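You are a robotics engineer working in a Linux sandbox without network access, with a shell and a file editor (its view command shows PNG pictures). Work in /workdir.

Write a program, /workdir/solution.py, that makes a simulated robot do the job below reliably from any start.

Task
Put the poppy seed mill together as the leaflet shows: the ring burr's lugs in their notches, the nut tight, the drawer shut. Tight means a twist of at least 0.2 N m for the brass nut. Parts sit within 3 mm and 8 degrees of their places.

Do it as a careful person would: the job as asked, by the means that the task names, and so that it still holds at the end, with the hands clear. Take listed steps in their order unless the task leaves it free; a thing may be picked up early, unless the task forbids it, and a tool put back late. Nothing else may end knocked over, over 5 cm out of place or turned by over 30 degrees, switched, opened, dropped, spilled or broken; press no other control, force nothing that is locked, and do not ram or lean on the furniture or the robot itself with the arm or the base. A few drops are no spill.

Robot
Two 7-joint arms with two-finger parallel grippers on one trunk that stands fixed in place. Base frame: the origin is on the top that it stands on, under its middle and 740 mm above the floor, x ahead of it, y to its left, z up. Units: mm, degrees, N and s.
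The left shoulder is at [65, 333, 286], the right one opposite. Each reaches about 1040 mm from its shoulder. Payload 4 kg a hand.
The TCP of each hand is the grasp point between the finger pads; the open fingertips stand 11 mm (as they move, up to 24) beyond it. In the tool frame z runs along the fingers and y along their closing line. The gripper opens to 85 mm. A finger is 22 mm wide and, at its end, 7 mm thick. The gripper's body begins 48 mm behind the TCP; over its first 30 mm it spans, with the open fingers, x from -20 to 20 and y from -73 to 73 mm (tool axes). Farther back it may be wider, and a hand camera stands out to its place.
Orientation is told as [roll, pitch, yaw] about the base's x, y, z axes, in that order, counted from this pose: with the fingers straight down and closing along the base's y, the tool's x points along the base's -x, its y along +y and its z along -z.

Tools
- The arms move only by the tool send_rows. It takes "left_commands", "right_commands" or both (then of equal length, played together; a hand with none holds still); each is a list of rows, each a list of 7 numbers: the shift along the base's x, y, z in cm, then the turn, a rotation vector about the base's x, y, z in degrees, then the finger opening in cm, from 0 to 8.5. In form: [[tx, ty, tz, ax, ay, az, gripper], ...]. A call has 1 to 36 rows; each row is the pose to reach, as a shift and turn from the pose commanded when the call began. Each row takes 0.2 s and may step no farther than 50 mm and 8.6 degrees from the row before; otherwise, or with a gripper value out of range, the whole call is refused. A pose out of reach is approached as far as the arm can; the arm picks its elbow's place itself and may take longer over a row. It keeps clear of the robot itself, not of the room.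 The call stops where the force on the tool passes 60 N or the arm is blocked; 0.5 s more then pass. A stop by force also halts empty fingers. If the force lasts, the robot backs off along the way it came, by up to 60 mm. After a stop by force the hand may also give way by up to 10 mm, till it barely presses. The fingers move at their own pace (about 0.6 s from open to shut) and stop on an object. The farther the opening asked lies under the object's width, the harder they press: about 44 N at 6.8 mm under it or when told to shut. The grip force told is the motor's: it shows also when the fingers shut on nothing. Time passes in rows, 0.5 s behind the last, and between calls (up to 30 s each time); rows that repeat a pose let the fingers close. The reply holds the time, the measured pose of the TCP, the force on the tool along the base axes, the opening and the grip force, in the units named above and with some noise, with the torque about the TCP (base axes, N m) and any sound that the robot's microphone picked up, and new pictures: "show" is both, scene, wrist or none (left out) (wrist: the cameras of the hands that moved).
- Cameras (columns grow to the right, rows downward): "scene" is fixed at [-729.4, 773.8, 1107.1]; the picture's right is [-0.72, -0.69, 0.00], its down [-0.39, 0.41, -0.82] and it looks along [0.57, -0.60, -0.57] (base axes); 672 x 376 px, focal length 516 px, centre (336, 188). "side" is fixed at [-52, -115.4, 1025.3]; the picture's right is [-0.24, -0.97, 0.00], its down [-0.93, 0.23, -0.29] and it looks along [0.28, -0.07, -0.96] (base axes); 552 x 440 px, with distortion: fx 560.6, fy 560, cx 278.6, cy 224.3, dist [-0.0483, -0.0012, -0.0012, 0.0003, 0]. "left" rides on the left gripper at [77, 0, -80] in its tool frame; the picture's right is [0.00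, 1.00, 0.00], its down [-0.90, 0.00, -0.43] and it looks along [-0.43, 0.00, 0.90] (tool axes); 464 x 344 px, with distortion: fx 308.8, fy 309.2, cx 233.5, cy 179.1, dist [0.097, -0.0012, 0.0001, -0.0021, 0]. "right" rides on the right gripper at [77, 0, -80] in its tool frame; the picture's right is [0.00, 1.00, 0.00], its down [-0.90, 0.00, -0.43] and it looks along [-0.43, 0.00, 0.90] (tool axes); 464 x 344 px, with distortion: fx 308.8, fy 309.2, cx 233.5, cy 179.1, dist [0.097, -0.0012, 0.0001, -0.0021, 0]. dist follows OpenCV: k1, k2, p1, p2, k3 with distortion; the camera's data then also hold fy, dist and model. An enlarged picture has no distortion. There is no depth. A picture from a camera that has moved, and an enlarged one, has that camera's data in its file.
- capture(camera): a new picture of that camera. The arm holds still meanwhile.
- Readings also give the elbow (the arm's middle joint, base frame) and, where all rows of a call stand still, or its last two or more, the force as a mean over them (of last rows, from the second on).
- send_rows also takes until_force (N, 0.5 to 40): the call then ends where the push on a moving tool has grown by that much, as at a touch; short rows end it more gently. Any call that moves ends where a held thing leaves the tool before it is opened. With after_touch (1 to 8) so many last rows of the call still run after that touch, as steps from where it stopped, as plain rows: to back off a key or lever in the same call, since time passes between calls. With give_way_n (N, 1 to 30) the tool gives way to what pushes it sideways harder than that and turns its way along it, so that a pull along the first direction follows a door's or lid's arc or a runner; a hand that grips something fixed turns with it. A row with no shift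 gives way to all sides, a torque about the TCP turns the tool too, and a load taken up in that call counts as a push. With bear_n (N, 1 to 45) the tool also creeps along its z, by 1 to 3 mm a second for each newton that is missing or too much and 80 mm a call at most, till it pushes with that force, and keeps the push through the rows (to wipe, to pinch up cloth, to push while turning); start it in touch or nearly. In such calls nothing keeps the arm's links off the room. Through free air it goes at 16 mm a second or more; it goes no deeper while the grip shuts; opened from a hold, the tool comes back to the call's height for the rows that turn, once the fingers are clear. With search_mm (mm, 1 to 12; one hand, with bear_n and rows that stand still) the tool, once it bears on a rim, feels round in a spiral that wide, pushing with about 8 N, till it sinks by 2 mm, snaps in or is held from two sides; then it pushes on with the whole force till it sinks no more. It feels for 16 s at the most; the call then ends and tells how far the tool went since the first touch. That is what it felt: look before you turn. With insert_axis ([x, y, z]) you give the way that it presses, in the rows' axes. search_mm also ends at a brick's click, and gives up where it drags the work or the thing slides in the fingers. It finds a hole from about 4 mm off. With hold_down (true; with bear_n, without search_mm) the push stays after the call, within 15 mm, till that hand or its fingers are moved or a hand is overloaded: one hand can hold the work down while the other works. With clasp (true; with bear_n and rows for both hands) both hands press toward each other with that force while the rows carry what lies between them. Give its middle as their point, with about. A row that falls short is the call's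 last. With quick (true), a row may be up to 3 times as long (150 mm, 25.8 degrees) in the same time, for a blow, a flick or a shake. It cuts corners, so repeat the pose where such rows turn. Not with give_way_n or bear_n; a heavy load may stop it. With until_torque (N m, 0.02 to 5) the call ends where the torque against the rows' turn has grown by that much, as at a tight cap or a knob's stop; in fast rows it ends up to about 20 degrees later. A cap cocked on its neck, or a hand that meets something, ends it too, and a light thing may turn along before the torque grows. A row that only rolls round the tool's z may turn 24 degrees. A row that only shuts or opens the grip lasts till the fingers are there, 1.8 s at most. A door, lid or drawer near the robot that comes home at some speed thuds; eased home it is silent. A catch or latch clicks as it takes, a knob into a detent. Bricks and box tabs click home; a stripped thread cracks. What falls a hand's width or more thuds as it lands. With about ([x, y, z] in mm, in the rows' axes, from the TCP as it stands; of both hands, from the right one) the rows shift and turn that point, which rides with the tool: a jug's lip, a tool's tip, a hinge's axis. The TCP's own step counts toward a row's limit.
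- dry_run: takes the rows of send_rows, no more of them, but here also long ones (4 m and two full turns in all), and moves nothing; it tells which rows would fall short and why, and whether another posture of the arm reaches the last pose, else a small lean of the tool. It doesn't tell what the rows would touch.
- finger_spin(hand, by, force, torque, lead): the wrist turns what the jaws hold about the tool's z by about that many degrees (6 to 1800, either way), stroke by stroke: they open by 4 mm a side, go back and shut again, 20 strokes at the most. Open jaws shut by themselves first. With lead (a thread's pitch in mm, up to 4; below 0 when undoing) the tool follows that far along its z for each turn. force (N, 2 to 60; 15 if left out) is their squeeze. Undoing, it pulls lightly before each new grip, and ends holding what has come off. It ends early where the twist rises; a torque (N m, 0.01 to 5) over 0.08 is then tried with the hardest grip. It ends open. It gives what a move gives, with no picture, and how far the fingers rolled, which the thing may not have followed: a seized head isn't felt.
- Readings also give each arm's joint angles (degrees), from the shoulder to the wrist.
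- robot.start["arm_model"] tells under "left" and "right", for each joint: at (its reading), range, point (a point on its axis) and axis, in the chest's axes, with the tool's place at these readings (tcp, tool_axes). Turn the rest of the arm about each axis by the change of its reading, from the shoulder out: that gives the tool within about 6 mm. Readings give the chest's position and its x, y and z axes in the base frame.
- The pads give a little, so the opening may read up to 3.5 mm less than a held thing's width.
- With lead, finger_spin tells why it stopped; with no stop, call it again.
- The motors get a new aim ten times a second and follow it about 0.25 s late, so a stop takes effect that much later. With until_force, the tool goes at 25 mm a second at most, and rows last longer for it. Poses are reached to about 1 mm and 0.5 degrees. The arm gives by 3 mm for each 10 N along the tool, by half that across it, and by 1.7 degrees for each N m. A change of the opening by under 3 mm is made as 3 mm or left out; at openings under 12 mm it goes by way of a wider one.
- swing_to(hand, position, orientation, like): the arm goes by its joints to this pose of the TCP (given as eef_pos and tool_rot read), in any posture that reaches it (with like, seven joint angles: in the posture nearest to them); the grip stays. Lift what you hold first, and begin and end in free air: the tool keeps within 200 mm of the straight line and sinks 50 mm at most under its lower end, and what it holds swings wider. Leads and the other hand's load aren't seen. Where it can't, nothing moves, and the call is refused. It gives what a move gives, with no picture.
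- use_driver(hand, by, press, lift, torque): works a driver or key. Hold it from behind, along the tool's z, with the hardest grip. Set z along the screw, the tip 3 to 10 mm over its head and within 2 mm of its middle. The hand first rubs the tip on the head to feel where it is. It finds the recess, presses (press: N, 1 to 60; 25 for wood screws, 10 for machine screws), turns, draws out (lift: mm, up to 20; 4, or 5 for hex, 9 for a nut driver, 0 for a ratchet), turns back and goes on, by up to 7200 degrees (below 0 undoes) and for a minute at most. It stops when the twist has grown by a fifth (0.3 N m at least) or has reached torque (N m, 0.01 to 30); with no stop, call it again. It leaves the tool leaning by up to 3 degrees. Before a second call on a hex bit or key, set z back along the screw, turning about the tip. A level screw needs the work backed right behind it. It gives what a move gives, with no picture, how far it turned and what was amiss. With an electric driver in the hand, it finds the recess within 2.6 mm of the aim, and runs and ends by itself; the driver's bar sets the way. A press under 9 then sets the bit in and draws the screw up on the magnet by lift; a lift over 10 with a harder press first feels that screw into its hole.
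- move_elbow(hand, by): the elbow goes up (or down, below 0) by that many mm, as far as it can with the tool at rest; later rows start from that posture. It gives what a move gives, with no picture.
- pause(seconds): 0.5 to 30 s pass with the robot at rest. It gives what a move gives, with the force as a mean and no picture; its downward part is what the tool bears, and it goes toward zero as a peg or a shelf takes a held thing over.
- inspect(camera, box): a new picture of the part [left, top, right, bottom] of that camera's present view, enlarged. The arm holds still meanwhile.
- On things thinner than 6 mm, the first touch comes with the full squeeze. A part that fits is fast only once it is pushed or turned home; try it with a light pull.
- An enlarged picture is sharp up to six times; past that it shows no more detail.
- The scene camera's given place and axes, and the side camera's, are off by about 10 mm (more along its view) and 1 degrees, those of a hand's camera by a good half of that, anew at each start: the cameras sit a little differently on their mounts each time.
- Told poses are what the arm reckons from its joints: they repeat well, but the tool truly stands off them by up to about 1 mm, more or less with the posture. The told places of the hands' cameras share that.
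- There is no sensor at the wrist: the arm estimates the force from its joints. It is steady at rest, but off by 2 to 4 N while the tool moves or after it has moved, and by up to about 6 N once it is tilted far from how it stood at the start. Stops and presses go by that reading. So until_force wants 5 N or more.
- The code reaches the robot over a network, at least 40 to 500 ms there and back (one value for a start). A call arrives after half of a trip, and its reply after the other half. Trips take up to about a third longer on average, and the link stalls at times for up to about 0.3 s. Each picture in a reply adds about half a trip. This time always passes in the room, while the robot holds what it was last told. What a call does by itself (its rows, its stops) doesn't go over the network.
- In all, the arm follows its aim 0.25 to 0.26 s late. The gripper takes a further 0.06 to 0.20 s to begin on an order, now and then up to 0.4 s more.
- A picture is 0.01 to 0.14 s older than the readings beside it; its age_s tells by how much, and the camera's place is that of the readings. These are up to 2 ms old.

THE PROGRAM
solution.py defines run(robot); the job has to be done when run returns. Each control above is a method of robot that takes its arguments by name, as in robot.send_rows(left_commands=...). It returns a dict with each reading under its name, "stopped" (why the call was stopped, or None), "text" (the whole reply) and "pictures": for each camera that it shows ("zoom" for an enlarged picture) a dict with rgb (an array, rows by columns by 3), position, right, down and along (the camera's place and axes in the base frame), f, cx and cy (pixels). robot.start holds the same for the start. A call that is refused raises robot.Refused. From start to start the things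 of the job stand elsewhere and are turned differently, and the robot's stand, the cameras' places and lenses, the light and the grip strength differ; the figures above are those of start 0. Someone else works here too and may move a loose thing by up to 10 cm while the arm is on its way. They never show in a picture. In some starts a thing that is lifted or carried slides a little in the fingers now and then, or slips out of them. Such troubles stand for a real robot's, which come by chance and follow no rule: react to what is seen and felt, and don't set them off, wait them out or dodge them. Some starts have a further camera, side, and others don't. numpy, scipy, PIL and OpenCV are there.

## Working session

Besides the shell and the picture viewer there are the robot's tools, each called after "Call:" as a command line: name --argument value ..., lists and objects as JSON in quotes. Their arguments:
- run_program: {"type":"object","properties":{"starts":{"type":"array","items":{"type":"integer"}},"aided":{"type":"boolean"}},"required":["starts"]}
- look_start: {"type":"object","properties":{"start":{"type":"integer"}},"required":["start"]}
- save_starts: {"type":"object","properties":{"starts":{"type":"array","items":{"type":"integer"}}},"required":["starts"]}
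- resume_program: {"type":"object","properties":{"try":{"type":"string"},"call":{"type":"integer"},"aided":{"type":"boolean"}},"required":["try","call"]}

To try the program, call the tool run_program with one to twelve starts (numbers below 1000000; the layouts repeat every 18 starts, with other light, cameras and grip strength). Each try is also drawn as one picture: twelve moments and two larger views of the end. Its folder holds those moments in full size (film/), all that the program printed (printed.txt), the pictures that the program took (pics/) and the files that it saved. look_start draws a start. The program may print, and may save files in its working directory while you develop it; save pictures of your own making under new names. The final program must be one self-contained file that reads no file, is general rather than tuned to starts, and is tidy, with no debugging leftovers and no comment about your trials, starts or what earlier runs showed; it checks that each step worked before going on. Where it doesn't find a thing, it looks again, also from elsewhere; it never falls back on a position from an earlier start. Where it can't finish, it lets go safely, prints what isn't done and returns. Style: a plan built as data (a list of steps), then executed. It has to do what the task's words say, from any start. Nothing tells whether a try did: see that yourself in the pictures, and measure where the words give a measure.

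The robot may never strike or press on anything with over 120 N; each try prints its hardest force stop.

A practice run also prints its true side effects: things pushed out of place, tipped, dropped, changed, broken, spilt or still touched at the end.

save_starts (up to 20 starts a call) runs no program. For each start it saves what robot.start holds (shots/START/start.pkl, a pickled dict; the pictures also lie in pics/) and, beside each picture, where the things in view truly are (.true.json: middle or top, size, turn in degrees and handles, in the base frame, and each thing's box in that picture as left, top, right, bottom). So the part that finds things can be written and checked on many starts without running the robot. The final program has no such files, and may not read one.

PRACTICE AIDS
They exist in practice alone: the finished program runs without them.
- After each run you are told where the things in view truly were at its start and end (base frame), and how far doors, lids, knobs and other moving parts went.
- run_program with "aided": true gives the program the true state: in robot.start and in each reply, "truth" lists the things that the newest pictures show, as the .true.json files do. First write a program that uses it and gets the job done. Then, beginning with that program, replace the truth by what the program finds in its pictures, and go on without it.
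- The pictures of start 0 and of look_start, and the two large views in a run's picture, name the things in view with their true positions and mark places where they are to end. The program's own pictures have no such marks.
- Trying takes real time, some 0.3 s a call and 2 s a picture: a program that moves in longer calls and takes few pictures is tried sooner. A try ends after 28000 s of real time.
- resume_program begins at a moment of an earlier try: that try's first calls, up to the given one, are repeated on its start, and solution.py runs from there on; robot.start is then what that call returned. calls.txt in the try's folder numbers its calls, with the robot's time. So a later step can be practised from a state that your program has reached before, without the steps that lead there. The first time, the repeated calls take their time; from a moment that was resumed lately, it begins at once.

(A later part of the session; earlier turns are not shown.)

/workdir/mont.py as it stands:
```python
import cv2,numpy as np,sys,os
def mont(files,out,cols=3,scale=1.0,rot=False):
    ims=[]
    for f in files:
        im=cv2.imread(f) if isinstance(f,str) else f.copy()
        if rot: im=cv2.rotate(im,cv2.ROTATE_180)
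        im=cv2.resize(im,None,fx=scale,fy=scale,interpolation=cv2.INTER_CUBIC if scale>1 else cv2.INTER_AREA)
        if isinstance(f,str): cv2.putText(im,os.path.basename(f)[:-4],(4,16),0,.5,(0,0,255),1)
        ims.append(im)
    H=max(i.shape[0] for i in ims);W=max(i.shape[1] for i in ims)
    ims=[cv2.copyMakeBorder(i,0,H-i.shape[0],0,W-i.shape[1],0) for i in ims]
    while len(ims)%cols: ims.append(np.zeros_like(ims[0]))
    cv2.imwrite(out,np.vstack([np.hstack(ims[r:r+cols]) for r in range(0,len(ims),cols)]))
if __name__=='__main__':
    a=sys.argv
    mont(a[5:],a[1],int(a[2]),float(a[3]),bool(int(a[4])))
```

```bash
cd /workdir; cat src/h_work.py
```

```text
# ------------------------------------------------------------------------------ handling the parts

TOUCH = 8.0                         # the push at which a guarded move stops
EMPTY = 1.5                         # fingers that shut closer than this hold nothing
SEATED, SHUT = 2.5, 2.0             # how near to its seat a part, and the drawer, has to be seen
NUT_GRIP_Z, NUT_WIDTH = CRANK_TOP + 3.5, 26.0
THREAD_TURN = 6 * 360               # from the start of the thread to the nut's seat
STROKE, STROKE_TWIST = 240, 0.35    # a stroke on the nut, and the twist in N m that ends it
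PROOF_TWIST = 0.22                  # the measured twist in N m that shows the nut to be tight
PUSH_PATH = [*range(102, 70, -8), *range(70, 6, -4), *np.arange(6, -4.1, -1.25)]


@dataclass
class Load:
    """A part in the fingers."""
    shape: Shape
    grasped: np.ndarray             # its pose in the tool's frame when it was grasped
    pose: np.ndarray                # the same as last seen
    score: float                    # how well it showed when it was grasped
    width: float
    doubt: float = 4.0              # how far it may reach beyond where it was seen

    @property
    def spheres(self):
        return np.insert(carry(self.pose, self.shape.points), 3, self.doubt, axis=1)


class Job(Lookout):
    """Takes the parts from the table and fits them."""

    def __init__(self, robot):
        super().__init__(robot)
        self.load, self.failed_grasps, self.mishap_at = None, [], TABLE_STATIONS[0]
        self.mishaps = (Setback, robot.Refused, ValueError, cv2.error)

    @property
    def holding(self):
        return self.load is not None and self.arm.width > EMPTY

    def check_grip(self):
        if not self.holding:
            raise Setback(f"the {self.load.shape.name} slipped out of the fingers")

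    def feel_to(self, pose, pace=5.0):
        """Move the load toward a pose of the tool until it touches; gives what is left of the way."""
        self.arm.go(pose, pace, until_force=TOUCH)
        self.check_grip()
        return (pose - self.arm.pose)[:3, 3]

    def bring(self, goal):
        """Carry the load to a pose of the tool, or above it."""
        route = plan_route(self.bench, self.arm, goal, self.load.spheres)
        if route is None:
            self.travel(raised(goal), self.load.spheres)
        else:
            self.arm.follow(route)

    def take(self, shape, transfer, way_out=30 * UP):
        """Grasp a part and draw it clear of where it stands, on the table or on the mill."""
        arm, grip, on_table = transfer.arm, transfer.grip, shape in self.bench.loose
        self.use(arm)
        arm.grip(grip.opening)
        self.failed_grasps.append(transfer.source @ transfer.spin @ grip.tool)
        self.travel(self.failed_grasps[-1] @ shift(z=-HOVER))
        pose = (self.sight(shape) if on_table else transfer.source) @ transfer.spin
        tool = pose @ grip.tool
        self.bench.loose.pop(shape, None)
        arm.settle(tool @ shift(z=-42))
        arm.go(tool, 5, until_force=TOUCH)
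        if np.linalg.norm((tool - arm.pose)[:3, 3]) > 3.5:
            arm.go(tool @ shift(z=-HOVER))
            raise Setback(f"the fingers did not get round the {shape.name}")
        arm.grip(0)
        if not max(grip.width - 4, EMPTY) < arm.width < grip.width + 3.5:
            self.let_go(grip.opening)
            raise Setback(f"the fingers shut on something else than the {shape.name}")
        pose, score = follow_push(arm.look(shape.centre(pose), shape.size + 10), shape, pose,
                                  arm.pads[:3, 3], self.bench.things(), play=grip.play)
        self.load = Load(shape, invert(arm.pose) @ pose, invert(arm.pose) @ pose, score, arm.width)
        arm.move(way_out, pace=6)
        try:
            self.check_grip()
            self.sight_load()
        except Setback:
            if on_table and self.holding:
                self.put_down(pose)
            raise
        self.failed_grasps.pop()

    def sight_load(self):
        """Measure the part in the fingers. One view cannot tell a long slide well enough."""
        arm, load = self.arm, self.load
        grasped, pads = arm.pose @ load.grasped, arm.pads
        view = arm.look(load.shape.centre(grasped), load.shape.size + 12)
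        pose, score = follow_slide(view, load.shape, grasped, pads, self.bench.things())
        slide = np.linalg.norm((pose @ invert(grasped) @ pads - pads)[:3, 3])
        if slide > LEAST_SLIDE or arm.width < load.width - 2.5 or score < min(0.45, 0.7 * load.score):
            load.doubt = 0.7 * load.shape.size
            raise Setback(f"the {load.shape.name} has slid in the fingers")
        load.pose = invert(arm.pose) @ pose

    def let_go(self, opening):
        self.load = None
        self.arm.grip(max(opening, 14))
        self.arm.reach(self.arm.pose @ shift(z=-35))

    def put_down(self, goal):
        """Lower the load on to the table, to a pose right below it; it is to be looked for anew."""
        self.feel_to(moved(goal @ invert(self.load.pose), -4 * UP))
        self.let_go(self.load.width + 10)

    def set_down(self, goals):
        """Stand the load on the table, at the handiest of the goal poses."""
        load, tools = self.load, goals @ invert(self.load.pose)
        costs, _ = path_costs(self.bench, self.arm, load.shape, place_paths(tools, -UP, 0, 45),
                              load.width + 10, 14)
        self.bring(moved(tools[costs.argmin()], 45 * UP))
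        self.put_down(goals[costs.argmin()])

    def relocate(self, shape, transfer):
        self.take(shape, transfer)
        self.set_down(transfer.goal[None])
        self.find_again(shape, shape.centre(transfer.goal)[:2])

    def ease(self, shape, grips, onward):
        """Move a part elsewhere if `onward`, which plans its next move from a pose, finds it awkward."""
        direct = onward(self.bench.loose[shape])
        if not direct or direct.cost > AWKWARD:
            transfer = plan_setting_down(self.bench, self.ready_arms, shape, grips, onward, self.failed_grasps)
            if transfer and (not direct or transfer.cost < direct.cost - 1):
                self.relocate(shape, transfer)

    def make_handy(self, part, earlier=()):
        """See that a part stands upright, and where it is easy to fit once the earlier ones are in."""
        shape, bench = part.shape, self.bench

        def righting(pose):
            return plan_righting(bench.with_loose(shape, pose), self.ready_arms, part, self.failed_grasps)

        def fitting(pose):
            later = bench.with_fitted(earlier).with_loose(shape, pose)
            return plan_fitting(later, self.ready_arms, part, self.failed_grasps)

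        if shape not in bench.loose:
            self.find_again(shape, self.mishap_at)
        if lean(bench.loose[shape]) > TIPPED:
            self.ease(shape, part.side_grips, righting)
            transfer = righting(bench.loose[shape])
            if not transfer:
                raise DeadEnd(f"there is no room to stand the {shape.name} up")
            self.relocate(shape, transfer)
            if lean(bench.loose[shape]) > TIPPED:
                raise Setback(f"the {shape.name} has not stood up")
        self.ease(shape, part.grips, fitting)

    def insert(self, part, seat):
        """Bring the load to where it is let go; `seat` is its pose in the mill's frame."""
        arm, load, mill = self.arm, self.load, self.bench.mill
        way = mill[:3, :3] @ part.way

        def tool(back, trial=part.trials[0]):
            return moved(mill @ seat @ shift(*trial[:3]) @ turn("z", trial[3]) @ invert(load.pose), -way * back)

        def sight():
            self.sight_load()
            view = arm.look(carry(mill, np.array([part.focus]))[0], 75)
            return self.sight_mill(view, [(arm.pose @ load.pose, load.shape.solids)])

        self.bring(tool(part.entry + 10))
        self.sight_load()
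        self.feel_to(tool(part.entry))
        try:
            arm.settle(tool(part.entry))
            for trial in part.trials:
                self.feel_to(tool(part.mouth, trial))
                mill = sight()
                arm.settle(tool(part.mouth, trial))
                press = 3.0 if part.release == part.rest else 0.0
                if self.feel_to(tool(part.release - press, trial), 3) @ way - press < (2.5 if press else 1.3):
                    return
            raise Setback(f"the {load.shape.name} does not go in")
        except Setback:
            if self.holding:
                arm.move(way * ((tool(part.entry) - arm.pose)[:3, 3] @ way), pace=8)
            raise

    def check_seat(self, part):
        """Note a part as fitted if it is on its seat; gives its pose if it is stuck short of that."""
        back, pose = self.sight_on_mill(part) or (np.inf, None)
        if back > part.rest + SEATED:
            return pose
        self.bench.fitted[part.shape] = part.seat
        return None

    def fit(self, part):
        shape, bench = part.shape, self.bench
        stuck = None if shape in bench.loose or shape in bench.fitted else self.check_seat(part)
        if shape in bench.fitted:
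            return
        if stuck is None:
            if part.beneath:
                bench.fitted.pop(part.beneath.shape, None)
                self.fit(part.beneath)
            self.make_handy(part)
        transfer = plan_fitting(bench if stuck is None else bench.with_loose(shape, stuck),
                                self.ready_arms, part, self.failed_grasps)
        if not transfer:
            bench.loose.pop(shape, None)
            raise Setback(f"there is no room to grasp the {shape.name}")
        seat, way = invert(bench.mill) @ transfer.goal, bench.mill[:3, :3] @ part.way
        if stuck is None:
            self.take(shape, transfer)
        else:
            self.take(shape, transfer, -way * (part.entry - (transfer.goal - stuck)[:3, 3] @ way))
        self.insert(part, seat)
        self.let_go(self.load.width + 9)
        self.check_seat(part)
        if shape not in bench.fitted:
            raise Setback(f"the {shape.name} is not on its seat")

    def check_home(self, part, tolerance):
        """Tell whether a fitted part is all the way home; it is fitted anew if it is not there at all."""
        found = self.sight_on_mill(part)
        if not found:
            del self.bench.fitted[part.shape]
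        return found is not None and found[0] < tolerance

    def straddle_nut(self, stroke):
        """Bring the open fingers round the nut, with the wrist wound back for a stroke."""
        choices = []
        for arm in self.ready_arms:
            tools = (self.mill_for[arm.side] @ shift(z=NUT_GRIP_Z + fingertips(NUT_WIDTH))
                     @ NUT.spins @ FINGERS_DOWN)
            joints, margins = postures(arm, tools)
            best = np.abs(joints[:, 6] * arm.chain.roll_sense + stroke / 2).argmin()
            choices.append((min(margins[best], 30), arm, tools[best]))
        _, arm, tool = max(choices, key=lambda item: item[0])
        self.use(arm)
        self.travel(raised(tool))
        if abs(arm.width - NUT_WIDTH - 10) > 3:
            arm.grip(NUT_WIDTH + 10)
        arm.go(tool, 5, until_force=TOUCH)
        if arm.pose[2, 3] > tool[2, 3] + 4:
            raise Setback("the fingers did not get round the nut")
        arm.settle(tool)
        return arm

    def turn_nut(self):
        """Give the nut one stroke; tells whether a rising twist ended it."""
        arm = self.straddle_nut(STROKE)
        arm.grip(0)
        if arm.width < NUT_WIDTH - 5:
            del self.bench.fitted[NUT]
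            self.let_go(NUT_WIDTH + 10)
            raise Setback("the nut is not on the thread")
        stopped = arm.send(np.outer(np.linspace(0, 1, 31)[1:], [0, 0, 0, 0, 0, -STROKE]), until_torque=STROKE_TWIST)
        arm.grip(NUT_WIDTH + 10)
        return bool(stopped)

    def twist_nut(self, degrees, twist):
        """Turn the nut a little; tells whether it stood the twist."""
        arm = self.straddle_nut(degrees)
        reply = arm.read(self.robot.finger_spin(hand=arm.side, by=degrees, force=30, torque=twist, lead=0.01))
        return "torque" in (reply["stopped"] or "")

    def tighten(self, part):
        """Run the nut down until it stands the proof, and nip it up beyond that."""
        self.fit(part)
        tight = any((self.turn_nut() or turned >= THREAD_TURN) and self.twist_nut(120, PROOF_TWIST)
                    for turned in range(STROKE, 2 * THREAD_TURN, STROKE))
        if tight:
            self.twist_nut(30, STROKE_TWIST)
        if not (self.check_home(part, SEATED) and tight):
            raise Setback("the nut is not tight")

    def shut(self, part):
        """Push the drawer home by its knob. The fingers rise with it as it rights itself on the sill."""
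        self.fit(part)
        plan = plan_pushing(self.bench, self.ready_arms, part)
        if not plan:
            raise DeadEnd("there is no room to push the drawer")
        arm, tool = plan
        self.use(arm)
        way, home = self.bench.mill[:3, :3] @ part.way, self.bench.mill @ tool
        path = np.array([moved(home, -way * back - UP * knob_sag(back)) for back in PUSH_PATH])
        arm.grip(0)
        self.travel(moved(path[0], 50 * UP))
        arm.go(path[0], 5, until_force=TOUCH)
        arm.send(np.c_[(path - arm.pose)[:, :3, 3], np.zeros((len(path), 3))], until_force=1.5 * TOUCH)
        arm.move(-15 * way)
        self.let_go(0)
        arm.grip(WIDE_OPEN)
        if not self.check_home(part, SHUT):
            raise Setback("the drawer is not shut")

    def recover(self):
        """Put down what is held, and get the hand clear."""
        arm = self.arm
        if self.holding:
            with suppress(*self.mishaps):
                self.set_down(standing_places(self.bench, self.ready_arms, self.load.shape))
            self.mishap_at = arm.pose[:2, 3]
        if self.holding:
            arm.move((20 - arm.pose[2, 3]) * UP, pace=8, until_force=TOUCH)
            self.let_go(self.load.width + 10)
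        self.load = None
        arm.go(raised(arm.pose))
        arm.grip(WIDE_OPEN)

    def carry_out(self, step):
        """Do a step, trying again after a setback; tells whether it got done."""
        for _ in range(step.tries):
            try:
                step.action(self, *step.arguments)
                return True
            except self.mishaps as mishap:
                print(f"{step.what}: {mishap}")
                if self.arm:
                    self.mishap_at = self.arm.pose[:2, 3]
                    with suppress(*self.mishaps):
                        self.recover()
                if isinstance(mishap, DeadEnd):
                    break
        return False
```

```bash
cd /workdir; ls runs/053_start479 runs/053_start479/pics | head -30; cat fits.py; python3 - <<'E'
from PIL import Image
import glob
fs=sorted(glob.glob('runs/053_start479/pics/*.png'))
print(len(fs), fs[55:68])
E
```

```text
runs/053_start479:
calls.txt
film
film.png
fits.pkl
log.txt
pics
printed.txt
solution.py
state00.pkl
state01.pkl
state02.pkl
state03.pkl
state04.pkl
state05.pkl
state06.pkl
state07.pkl
state08.pkl
state09.pkl
state10.pkl
state11.pkl
state12.pkl
state13.pkl
v000_l.pkl
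v001_r.pkl
v002_r.pkl
v003_r.pkl
v004_r.pkl
v005_r.pkl
v006_l.pkl
"""fits.py run cols scale tag[:fn] ...  -> v/a.png with the recorded fits drawn"""
import sys; sys.path.insert(0,'/workdir')
from dev import *
from mont import mont
SH={s.name:s for s in PARTS+[MILL]}
def calls(run): return pickle.load(open(f'/workdir/runs/{run}/fits.pkl','rb'))
def vw(run,tag):
    import glob
    return load(glob.glob(f'/workdir/runs/{run}/v{tag[:3]}_*.pkl')[0])
def oth(c): return [(p,SH[n].solids) for p,n in c['others']]
def draw(v,items,label=''):
    im=np.clip(v.rgb,0,255).astype(np.uint8)[:,:,::-1].copy(); k=2 if im.shape[1]<600 else 1
    im=cv2.resize(im,None,fx=k,fy=k,interpolation=cv2.INTER_CUBIC)
    for sh,pose,others in items:
        e=visible_edges(v,sh,pose,others)
        for u,w in v.project(carry(pose,e[:,:3])): cv2.circle(im,(int((u+.5)*k*16-8),int((w+.5)*k*16-8)),28,(0,0,255),-1,cv2.LINE_AA,4)
    cv2.putText(im,label,(5,30),0,1,(255,0,255),2); return im
if __name__=='__main__':
    ims=[]; run=sys.argv[1]
    for t in sys.argv[4:]:
        if ':' in t: run,t=t.split(':')
        C=calls(run); v=vw(run,t)
        ims.append(draw(v,[(SH[c['shape']],c['result'][0],oth(c)) for c in C if c['view'][:3]==t and c['result']],t))
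    mont(ims,'v/a.png',int(sys.argv[2]),float(sys.argv[3]))
162 ['runs/053_start479/pics/211_zoom.png', 'runs/053_start479/pics/212_zoom.png', 'runs/053_start479/pics/224_zoom.png', 'runs/053_start479/pics/228_zoom.png', 'runs/053_start479/pics/233_zoom.png', 'runs/053_start479/pics/234_zoom.png', 'runs/053_start479/pics/240_zoom.png', 'runs/053_start479/pics/242_zoom.png', 'runs/053_start479/pics/245_zoom.png', 'runs/053_start479/pics/251_zoom.png', 'runs/053_start479/pics/252_zoom.png', 'runs/053_start479/pics/262_zoom.png', 'runs/053_start479/pics/267_zoom.png']
```

```bash
cd /workdir; cat src/b_shapes.py; cat src/g_job.py
```

```text
# ------------------------------------------------------------------------ the mill and its parts

@dataclass(eq=False)
class Shape:
    """A thing in its own frame: z up from its underside."""
    name: str
    size: float                     # radius about `middle` that takes in all of it
    middle: tuple
    solids: list
    face: np.ndarray                # edge samples of one level face, by which it is searched for
    edges: np.ndarray               # its other edge samples
    colours: list                   # (colour, edge samples on a patch that shows it)
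    flanks: list = field(default_factory=list)   # round sides: (r, z) below, (r, z) above, axis x
    period: float = 0.0             # the turn about z that leaves it alike; 0 if it is round
    face_period: float = 0.0        # the same for its face alone
    rests: list = field(default_factory=list)    # the poses in which it can lie after a fall
    cores: list = field(default_factory=list)    # (colour, samples that show it from any side)

    def outline(self, eye):
        """All edge samples, with the flanks as they show from the eye."""
        samples = [self.face, self.edges]
        for below, above, x in self.flanks:
            reach = np.hypot(eye[0] - x, eye[1])
            radius = below[0] + (above[0] - below[0]) * (eye[2] - below[1]) / (above[1] - below[1])
            if reach > 0.15 * abs(eye[2] - above[1]) + abs(radius):
                for side in (-1, 1):
                    angle = np.arctan2(eye[1], eye[0] - x) + side * np.arccos(radius / reach)
                    samples.append(lines([(x + r * np.cos(angle), r * np.sin(angle), z)
                                          for r, z in (below, above)], 6))
        return np.vstack(samples)

    def lying(self, rest):
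        """A stand-in whose face is what shows from above when it lies in a rest pose."""
        edges = self.outline(carry(invert(rest), 1e4 * UP[None])[0])
        points, tangents = carry(rest, edges[:, :3]), edges[:, 3:] @ rest[:3, :3].T
        above = points[:, None] + np.geomspace(0.8, 110, 50)[:, None] * UP
        shown = (distance_to([(rest, self.solids)], above).min(1) > -0.5) & (np.abs(tangents[:, 2]) < 0.9)
        return replace(self, face=np.c_[points, unit(tangents * [1, 1, 0])][shown],
                       middle=(0, 0, 0), face_period=360)

    @cached_property
    def points(self):
        """A few points on its surface that together span it."""
        return np.vstack([self.outline((0, 1e4, 0)), *[patch for _, patch in self.colours]])[::3, :3]

    @property
    def spins(self):
        """The turns about its z that leave it alike."""
        return np.array([turn("z", yaw) for yaw in np.arange(0, 360, self.period or 15)])

    def centre(self, pose):
        return carry(pose, np.array([self.middle]))[0]

    def turned_like(self, pose, model):
        """The pose that looks the same as this one and is turned most like the model."""
        yaw = heading(invert(pose) @ model)
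        return pose @ turn("z", self.period * round(yaw / self.period) if self.period else yaw)


def notched(edges):
    return edges[np.abs(edges[:, 0]) > 6]


def polygon(apothem, z, sides):
    angle = (np.arange(sides) + 0.5) * 2 * np.pi / sides
    radius = apothem / np.cos(np.pi / sides)
    return lines(np.c_[radius * np.cos(angle), radius * np.sin(angle), np.full(sides, z)], 3, True)


# The mill's x runs from its drawer opening to its back; the notches and bolts lie along its y.
DECK, HOUSING_TOP, SHOULDER, HEX_TOP, CRANK_TOP, SHAFT_TIP = 58.0, 80.0, 128.0, 139.0, 140.0, 154.0
SILL, OPENING_X, LEDGE_X = 8.0, -50.0, -54.0

MILL = Shape(
    "mill", 100, (0, 0, 70),
    solids=[box((OPENING_X, 54), (-54, 54), (0, DECK)), box((LEDGE_X, 60), (-60, 60), (0, SILL)),
            box((-12, 12), (-82, 82), (0, 5)), tube(29, 38, DECK, HOUSING_TOP),
            rod(6, DECK, SHOULDER), rod(4.6, SHOULDER, HEX_TOP), rod(3, HEX_TOP, SHAFT_TIP)],
    face=notched(np.vstack([circle(38, HOUSING_TOP, 56), circle(29.1, HOUSING_TOP, 48)])),
    edges=np.vstack(
        [rectangle((-50.1, 53.8), (-53.9, 53.9), DECK - 1.2, 10), circle(6, SHOULDER - 0.2, 16),
         circle(2, SHAFT_TIP, 8), circle(37.9, DECK + 0.4),
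         mirrored(lines([(-12, 59, 2.3), (-12, 82, 2.3), (12, 82, 2.3), (12, 59, 2.3)], 6), 1),
         mirrored(mirrored(lines([(4.3, 29, HOUSING_TOP), (4.3, 38, HOUSING_TOP)], 3), 0), 1)]
        + [circle(3.5, DECK + 0.5, 10, 16.5 * np.cos(a), 16.5 * np.sin(a))
           for a in np.radians(np.arange(0, 360, 60))]),
    colours=[("green", notched(circle(33.5, HOUSING_TOP))),
             ("wood", rectangle((-45, 45), (-45, 45), DECK))],
    flanks=[((6, 90), (6, SHOULDER), 0), ((3, HEX_TOP + 1), (3, SHAFT_TIP - 1), 0)], period=180)

WASHER = Shape(
    "thrust washer", 13, (0, 0, 4), solids=[tube(6.4, 11.5, 0, 8)],
    face=np.vstack([circle(11.4, 7.8), circle(6.5, 7.8, 28)]), edges=circle(11.5, 0.5, 24),
    colours=[("white", circle(9, 8)), ("table", circle(17, 0))], flanks=[((11.5, 0), (11.5, 8), 0)],
    rests=[shift(-4, 0, 11.5) @ turn("y", 90)], cores=[("white", circle(2, 4, 12, -9))])

CONE = Shape(
    "cone burr", 24, (0, 0, 13),
    solids=[tube(6.4, 19.2, 0, 9), lathe([(6.4, 9), (19.2, 9), (11, 26), (6.4, 26)])],
    face=np.vstack([circle(10.8, 26), circle(6.6, 26, 32)]),
    edges=np.vstack([circle(19.2, 0.8, 24), circle(6.6, 0, 24)]),
    colours=[("steel", circle(8.7, 26)), ("dim", circle(15.5, 16)), ("dark", circle(4, 26, 12))],
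    flanks=[((19.2, 0), (19.2, 8), 0), ((19.2, 9), (11, 26), 0)],
    rests=[shift(-7, 0, 21.2) @ turn("y", 115.8)], cores=[("dim", circle(14, 0, 16))])

RING = Shape(
    "ring burr", 37, (0, 0, 17),
    solids=[tube(21.4, 28.5, 0, 34), box((28, 35.4), (-3.2, 3.2), (13.5, 20.5)),
            box((-35.4, -28), (-3.2, 3.2), (13.5, 20.5))],
    face=np.vstack([circle(28.3, 33.5, 48), circle(21.5, 33.5, 48)]),
    edges=np.vstack([circle(28.5, 0.5, 24), mirrored(np.vstack([
        lines([(29, -3.2, 20.2), (35.3, -3.2, 20.2), (35.3, 3.2, 20.2), (29, 3.2, 20.2)], 5),
        lines([(35.3, -3.2, 20), (35.3, -3.2, 13), (35.3, 3.2, 13), (35.3, 3.2, 20)], 3)]), 0)]),
    colours=[("steel", circle(24.8, 34))], flanks=[((28.5, 1), (28.5, 33), 0)], period=180)

FUNNEL = Shape(
    "brass funnel", 52, (0, 0, 20),
    solids=[tube(29, 33.2, 0, 13), tube(21.6, 33, 10, 12.8),
            lathe([(29.2, 12.8), (32.5, 12.8), (47, 40), (44.5, 40)])],
    face=np.vstack([circle(47, 40, 56), circle(44.5, 40, 56)]),
    edges=np.vstack([circle(29.2, 12.8), circle(21.6, 11.8), circle(33.2, 0.4)]),
    colours=[("brass", circle(38, 28.5)), ("brass", circle(45.7, 40))],
    flanks=[((33.2, 0), (33.2, 13), 0), ((32.5, 12.8), (47, 40), 0)],
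    rests=[shift(-19, 0, 31.4) @ turn("y", 71)], cores=[("brass", circle(27, 12, 16))])

CRANK_ARM = 75.0
HANDLE = [(5.5, 11), (10.9, 20), (11.4, 32), (9, 37), (4.5, 41)]     # the outline of its wooden knob
CRANK = Shape(
    "crank", 53, (37, 0, 18),
    solids=[tube(4.2, 11, 0, 12), box((10, CRANK_ARM), (-6, 6), (2.5, 9.5)), rod(7.4, 0, 12, CRANK_ARM),
            lathe([(-5, 11), *HANDLE, (-5, 41)], CRANK_ARM)],
    face=np.vstack([circle(11.1, 12, 32)[2:-2], mirrored(lines([(9, 5.9, 9.3), (64, 5.9, 9.3)], 20), 1)]),
    edges=np.vstack([polygon(4.1, 12, 6), circle(11.1, 0.3, 20), circle(7.4, 0.3, 12, CRANK_ARM),
                     mirrored(lines([(9, 5.9, 2.7), (64, 5.9, 2.7)], 10), 1)]),
    colours=[("green", lines([(10, 0, 9.5), (58, 0, 9.5)])), ("steel", circle(8, 12, 16)),
             ("wood", circle(4, 40.5, 8, CRANK_ARM))],
    flanks=[((11.1, 0), (11.1, 12), 0), ((7.4, 0), (7.4, 12), CRANK_ARM),
            *[(*pair, CRANK_ARM) for pair in zip(HANDLE, HANDLE[1:])]],
    period=360, face_period=360,
    rests=[*[shift(-37, 18 * side, 11) @ turn("y", 2.6) @ turn("x", 81 * side) for side in (-1, 1)],
           shift(-41, 0, 15) @ turn("y", -19.6) @ turn("x", 180)],
    cores=[("green", lines([(14, 0, 6), (62, 0, 6)])), ("green", circle(3, 5, 8, CRANK_ARM)),
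           ("wood", circle(9, 29, 12, CRANK_ARM))])

NUT = Shape(
    "brass nut", 16, (0, 0, 7), solids=[tube(3.2, 13, 3, 14), tube(3.2, 7.8, 0, 3)],
    face=np.vstack([circle(12.3, 14), circle(3.7, 14, 24)]),
    edges=np.vstack([circle(13.2, 3.5, 24), circle(7.8, 0, 24)]),
    colours=[("brass", circle(9.5, 14)), ("brass", circle(6, 14, 16))],
    flanks=[((13.5, 3), (13.5, 14), 0), ((7.9, 0), (7.9, 3), 0)],
    rests=[shift(-7, 0, 13.3) @ turn("y", 90)], cores=[("brass", circle(4, 8, 12, -9))])

# The drawer's x runs from the back of its front plate to its rear wall; its knob is at -x.
DRAWER_LENGTH, KNOB_END, KNOB_Z = 88.0, -28.0, 19.5
DRAWER = Shape(
    "seed drawer", 70, (30, 0, 18),
    solids=[box((-8, 0), (-36, 36), (0, 37)), box((0, 88), (-29, 29), (0, 4)),
            box((0, 88), (25, 29), (0, 35)), box((0, 88), (-29, -25), (0, 35)),
            box((84, 88), (-29, 29), (0, 35)), box((KNOB_END, -19), (-7.5, 7.5), (12, 27))],
    face=np.vstack([lines([(0, -29, 34.9), (88.1, -29, 34.9), (88.1, 29, 34.9), (0, 29, 34.9)], 14),
                    lines([(0, -25.1, 34.9), (84.2, -25.1, 34.9), (84.2, 25.1, 34.9), (0, 25.1, 34.9)], 12),
                    lines([(-7.9, -40, 36.6), (-7.9, 40, 36.6)], 14),
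                    lines([(0, -40, 36.6), (0, 40, 36.6)], 14)]),
    edges=mirrored(np.vstack([
        lines([(0, 29, 0.6), (88, 29, 0.6), (88, 29, 35)], 6),
        lines([(-7.9, 35.8, 0.6), (-7.9, 35.8, 36.6), (0, 35.8, 36.6), (0, 35.8, 0.6)], 4),
        lines([(-7.9, 0, 0.6), (-7.9, 35.8, 0.6)], 4), lines([(88, 0, 0.6), (88, 29, 0.6)], 4)]), 1),
    colours=[("brass", circle(2.5, 28, 8, -23.5)),
             ("wood", rectangle((-4, 86), (-27, 27), 35))], period=360, face_period=360)



# ------------------------------------------------------------------------ looking and travelling

PARTS = [DRAWER, FUNNEL, RING, CRANK, CONE, NUT, WASHER]
SURE = 0.7                          # a score above which a sighting needs no second look
TABLE_STATIONS = [(300, -150), (300, -420), (300, 130), (470, -150), (470, -420), (470, 130),
                  (170, -150), (300, -650), (300, 400), (30, -170), (30, 170)]
MILL_STATIONS = [(-110, 110), (-110, -110), (-260, -130), (-260, 130), (40, -130), (40, 130)]


def facing_robot(mill):
    return mill if mill[0, 0] > 0 else mill @ turn("z", 180)


def has_moved(shape, old, new):
    change = invert(old) @ new
    return (np.linalg.norm(shape.centre(new) - shape.centre(old)) > 9
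            or abs(heading(change)) > 8 or lean(change) > TIPPED)


class Lookout:
    """The two arms and what their cameras have seen; one arm works while the other is parked."""

    def __init__(self, robot):
        self.robot, self.bench = robot, Bench()
        self.arms = {side: Arm(robot, side) for side in ("left", "right")}
        self.arm, self.mill_for = None, {}

    @property
    def ready_arms(self):
        """The arms with a calibrated camera (before that, both), the working one first."""
        arms = [arm for arm in self.arms.values() if arm.camera.calibrated] or self.arms.values()
        return sorted(arms, key=lambda arm: arm is not self.arm)

    def park(self, arm):
        self.arm = arm
        self.travel(shift(*PARKING[arm.side]) @ turn("z", 180) @ FINGERS_DOWN)

    def use(self, arm):
        for other in self.arms.values():
            if other is not arm and self.arm in (other, None):
                self.park(other)
        self.arm, self.bench.mill = arm, self.mill_for.get(arm.side, self.bench.mill)

    def travel(self, goal, load=np.zeros((0, 4))):
        """Go to a pose in free air, over the top of everything; the load is given as spheres."""
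        arm = self.arm
        if arm.pose[2, 3] < TRANSIT - 10:
            arm.reach(raised(arm.pose))
        (end,), (margin,) = arm.chain.inverse(raised(goal)[None])
        if margin < 0:
            raise Setback(f"the {arm.side} arm cannot reach that far")
        middle = (arm.joints + end) / 2
        spheres = np.vstack([hand_spheres(arm.width), load])
        bodies = self.bench.obstacles(arm) + [(shift(), [rod(2000, -10, 130)])]

        def room(via):
            path = np.vstack([np.linspace(arm.joints, via, 16), np.linspace(via, end, 16)])
            return min(clearance(bodies, arm.chain.forward(path[2:-2])[0], spheres).min(), 20)

        vias = [middle + [0, -back, 0, bend, 0, back - bend, 0]
                for back, bend in ((0, 0), (10, 0), (0, -15), (20, 0), (10, -20), (30, 10), (25, -20))]
        via = max(vias, key=room)
        if via is not vias[0]:
            arm.swing(via)
        arm.swing(end)
        if goal[2, 3] < TRANSIT - 1:
            arm.reach(goal)

    def go_to_look(self, arm, poses):
        """Take the arm to the first of the poses that suits it; tells whether there was one."""
        poses = np.array(poses)
        gaps = clearance(self.bench.obstacles(arm), poses, hand_spheres(WIDE_OPEN))
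        margins = np.minimum(postures(arm, poses)[1], postures(arm, raised(poses))[1])
        for pose in poses[(gaps > 20) & (margins > 10) & ((poses @ arm.camera.on_tool)[:, 2, 2] < -0.55)]:
            with suppress(self.robot.Refused):
                self.use(arm)
                self.travel(pose)
                if arm.opening < WIDE_OPEN - 3:
                    arm.grip(WIDE_OPEN)
                return True
        return False

    def overviews(self, stations, height=520):
        """Wide views straight down on the table, from those of the stations that an arm reaches."""
        for x, y in stations:
            for arm in self.ready_arms:
                if self.go_to_look(arm, [arm.eye_on(np.array([x, y, 0.0]), height, 25, bearing=bearing)
                                         for bearing in (0, 45, -45, 90, -90, 135, -135, 180)]):
                    yield arm.look_round()
                    break

    def find_mill(self):
        best = None
        for view in self.overviews(TABLE_STATIONS):
            best = likeliest([best, detect(view, MILL)])
            if best and best[1] > 0.6:
                break
        if not best:
            raise Setback("the mill is not in sight")
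        self.bench.mill = facing_robot(best[0])

    def calibrate(self, arm):
        """Look at the bare mill from all round, to learn where the camera and the mill truly are."""
        target, sightings = MILL.centre(self.bench.mill), []
        for spin, distance in ((-145, 220), (-75, 380), (0, 220), (75, 380), (145, 220)):
            if self.go_to_look(arm, [arm.eye_on(target, far, slant, share * spin)
                                     for share in (1, 0.7, 0.5) for far in (distance, 290)
                                     for slant in (18, 5, 30, 42, -10)]):
                view = arm.look(target, 105)
                found = detect(view, MILL)
                if found:
                    sightings.append((view, facing_robot(found[0])))
        if len(sightings) >= 4:
            mill, error = calibrate(sightings, self.bench.mill, 1.0 if self.mill_for else 10.0)
            if error < 0.45:
                arm.camera.calibrated = True
                self.mill_for[arm.side] = self.bench.mill = mill

    def calibrate_cameras(self):
        for arm in sorted(self.arms.values(),
                          key=lambda arm: np.linalg.norm(arm.chain.points[0] - self.bench.mill[:3, 3])):
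            self.calibrate(arm)
        if not self.mill_for:
            raise Setback("the views of the mill do not agree")

    def search(self, shapes, views, finders=(detect,), screens=()):
        """Look for parts on the table, but not behind the screens; gives the views that it took."""
        scores, taken = dict.fromkeys(shapes, 0.5), []
        for view in views:
            taken.append(view)
            for shape in [shape for shape in shapes if scores[shape] < SURE]:
                for find in finders:
                    found = find(view, shape, [*self.bench.things(shape), *TRUNK, *screens])
                    if found and found[1] > scores[shape]:
                        self.bench.loose[shape], scores[shape] = found
            if min(scores.values()) >= SURE:
                break
        return taken

    def stations_round_mill(self):
        spots = carry(self.bench.mill, np.c_[MILL_STATIONS, np.zeros(len(MILL_STATIONS))])
        return [(max(x, 150), y) for x, y, _ in spots]

    def survey(self):
        views = self.search(PARTS, self.overviews(self.stations_round_mill()))
        self.bench.mark_work_area()
        foot = leaflet_foot(views, self.bench.mill)
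        if foot is not None:
            self.bench.easel = foot

    def find_again(self, shape, lost_at):
        """Search for a part that may have fallen over, beginning where it was lost."""
        self.bench.loose.pop(shape, None)
        near = chain(self.overviews([lost_at], 330), self.overviews([lost_at, *self.stations_round_mill()]))
        for views in (near, self.overviews(TABLE_STATIONS)):
            self.search([shape], views, (detect, detect_tipped), [(self.bench.mill @ self.bench.easel, EASEL)])
            if shape in self.bench.loose:
                return
        raise DeadEnd(f"the {shape.name} is not in sight")

    def sight(self, shape):
        """Measure a loose part from close by, and make sure that nothing round it has been moved."""
        loose, expected = self.bench.loose, self.bench.loose[shape]
        centre = shape.centre(expected)
        wide, changed = self.arm.look(centre, 400), []
        for other, old in loose.items():
            near = np.linalg.norm(other.centre(old) - centre) < 200 + other.size
            found = near and lean(old) < TIPPED and detect(wide, other, self.bench.things(other))
            if found and found[1] > SURE and has_moved(other, old, other.turned_like(found[0], old)):
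                loose[other] = found[0]
                changed.append(other.name)
        if changed:
            raise Setback(f"the {' and the '.join(changed)} stood elsewhere")
        view, others = self.arm.look(centre, shape.size + 22), self.bench.things(shape)
        find, least = (detect, 0.5) if lean(expected) < TIPPED else (detect_tipped, 0.4)
        found = find(view, shape, others)
        if not found or found[1] < SURE:                # a glare can hide its colours, but not its edges
            pose, score = follow_push(view, shape, expected, centre, others)
            if score > 0.6 and not clashes(shape, pose, others):
                found = likeliest([found, (pose, score)])
        if not found or found[1] < least:
            del loose[shape]
            raise Setback(f"the {shape.name} is gone from its place")
        loose[shape] = shape.turned_like(found[0], expected)
        if has_moved(shape, expected, loose[shape]):
            raise Setback(f"the {shape.name} stood elsewhere")
        return loose[shape]

    def sight_mill(self, view, in_front=()):
        """The mill's pose as this view has it, which takes out the arm's own error here."""
        mill = self.bench.mill
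        found, score = refine(view, MILL, mill, [1.5, 1.5, 0.5, 0, 0, 0.3], (1.5, 1.0, 0.7, 0.5),
                              others=[*self.bench.things(MILL), *in_front])
        return found if score > 0.35 else mill

    def sight_on_mill(self, part):
        """How far back from its seat a part stands on the mill, and its pose; None if not there."""
        target = carry(self.bench.mill @ part.seat, np.array([part.landmark]))[0]
        for arm in self.ready_arms:
            if self.go_to_look(arm, [arm.eye_on(target, 240, slant, spin) for spin, slant in (
                    (140, 12), (-140, 12), (90, 25), (-90, 25), (120, 0), (-120, 0), (0, 50), (0, -5))]):
                break
        view = self.arm.look(target, 80)
        seat = self.sight_mill(view, [(self.bench.mill @ part.seat, part.shape.solids)]) @ part.seat
        poses = [seat @ askew @ frame(np.multiply(part.way, -back))
                 for askew in (shift(), *part.askew) for back in np.arange(-1, part.mouth, 1.5)]
        pose, score = find_along(view, part.shape, poses, self.bench.things(part.shape))
        return (-(invert(seat) @ pose)[:3, 3] @ part.way, pose) if score > 0.5 else None
```

```bash
cd /workdir; python3 fits.py 053_start479 4 0.5 058 060 062 063 064 066 089 091 093 105 118 120
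```

```text
(no output)
```

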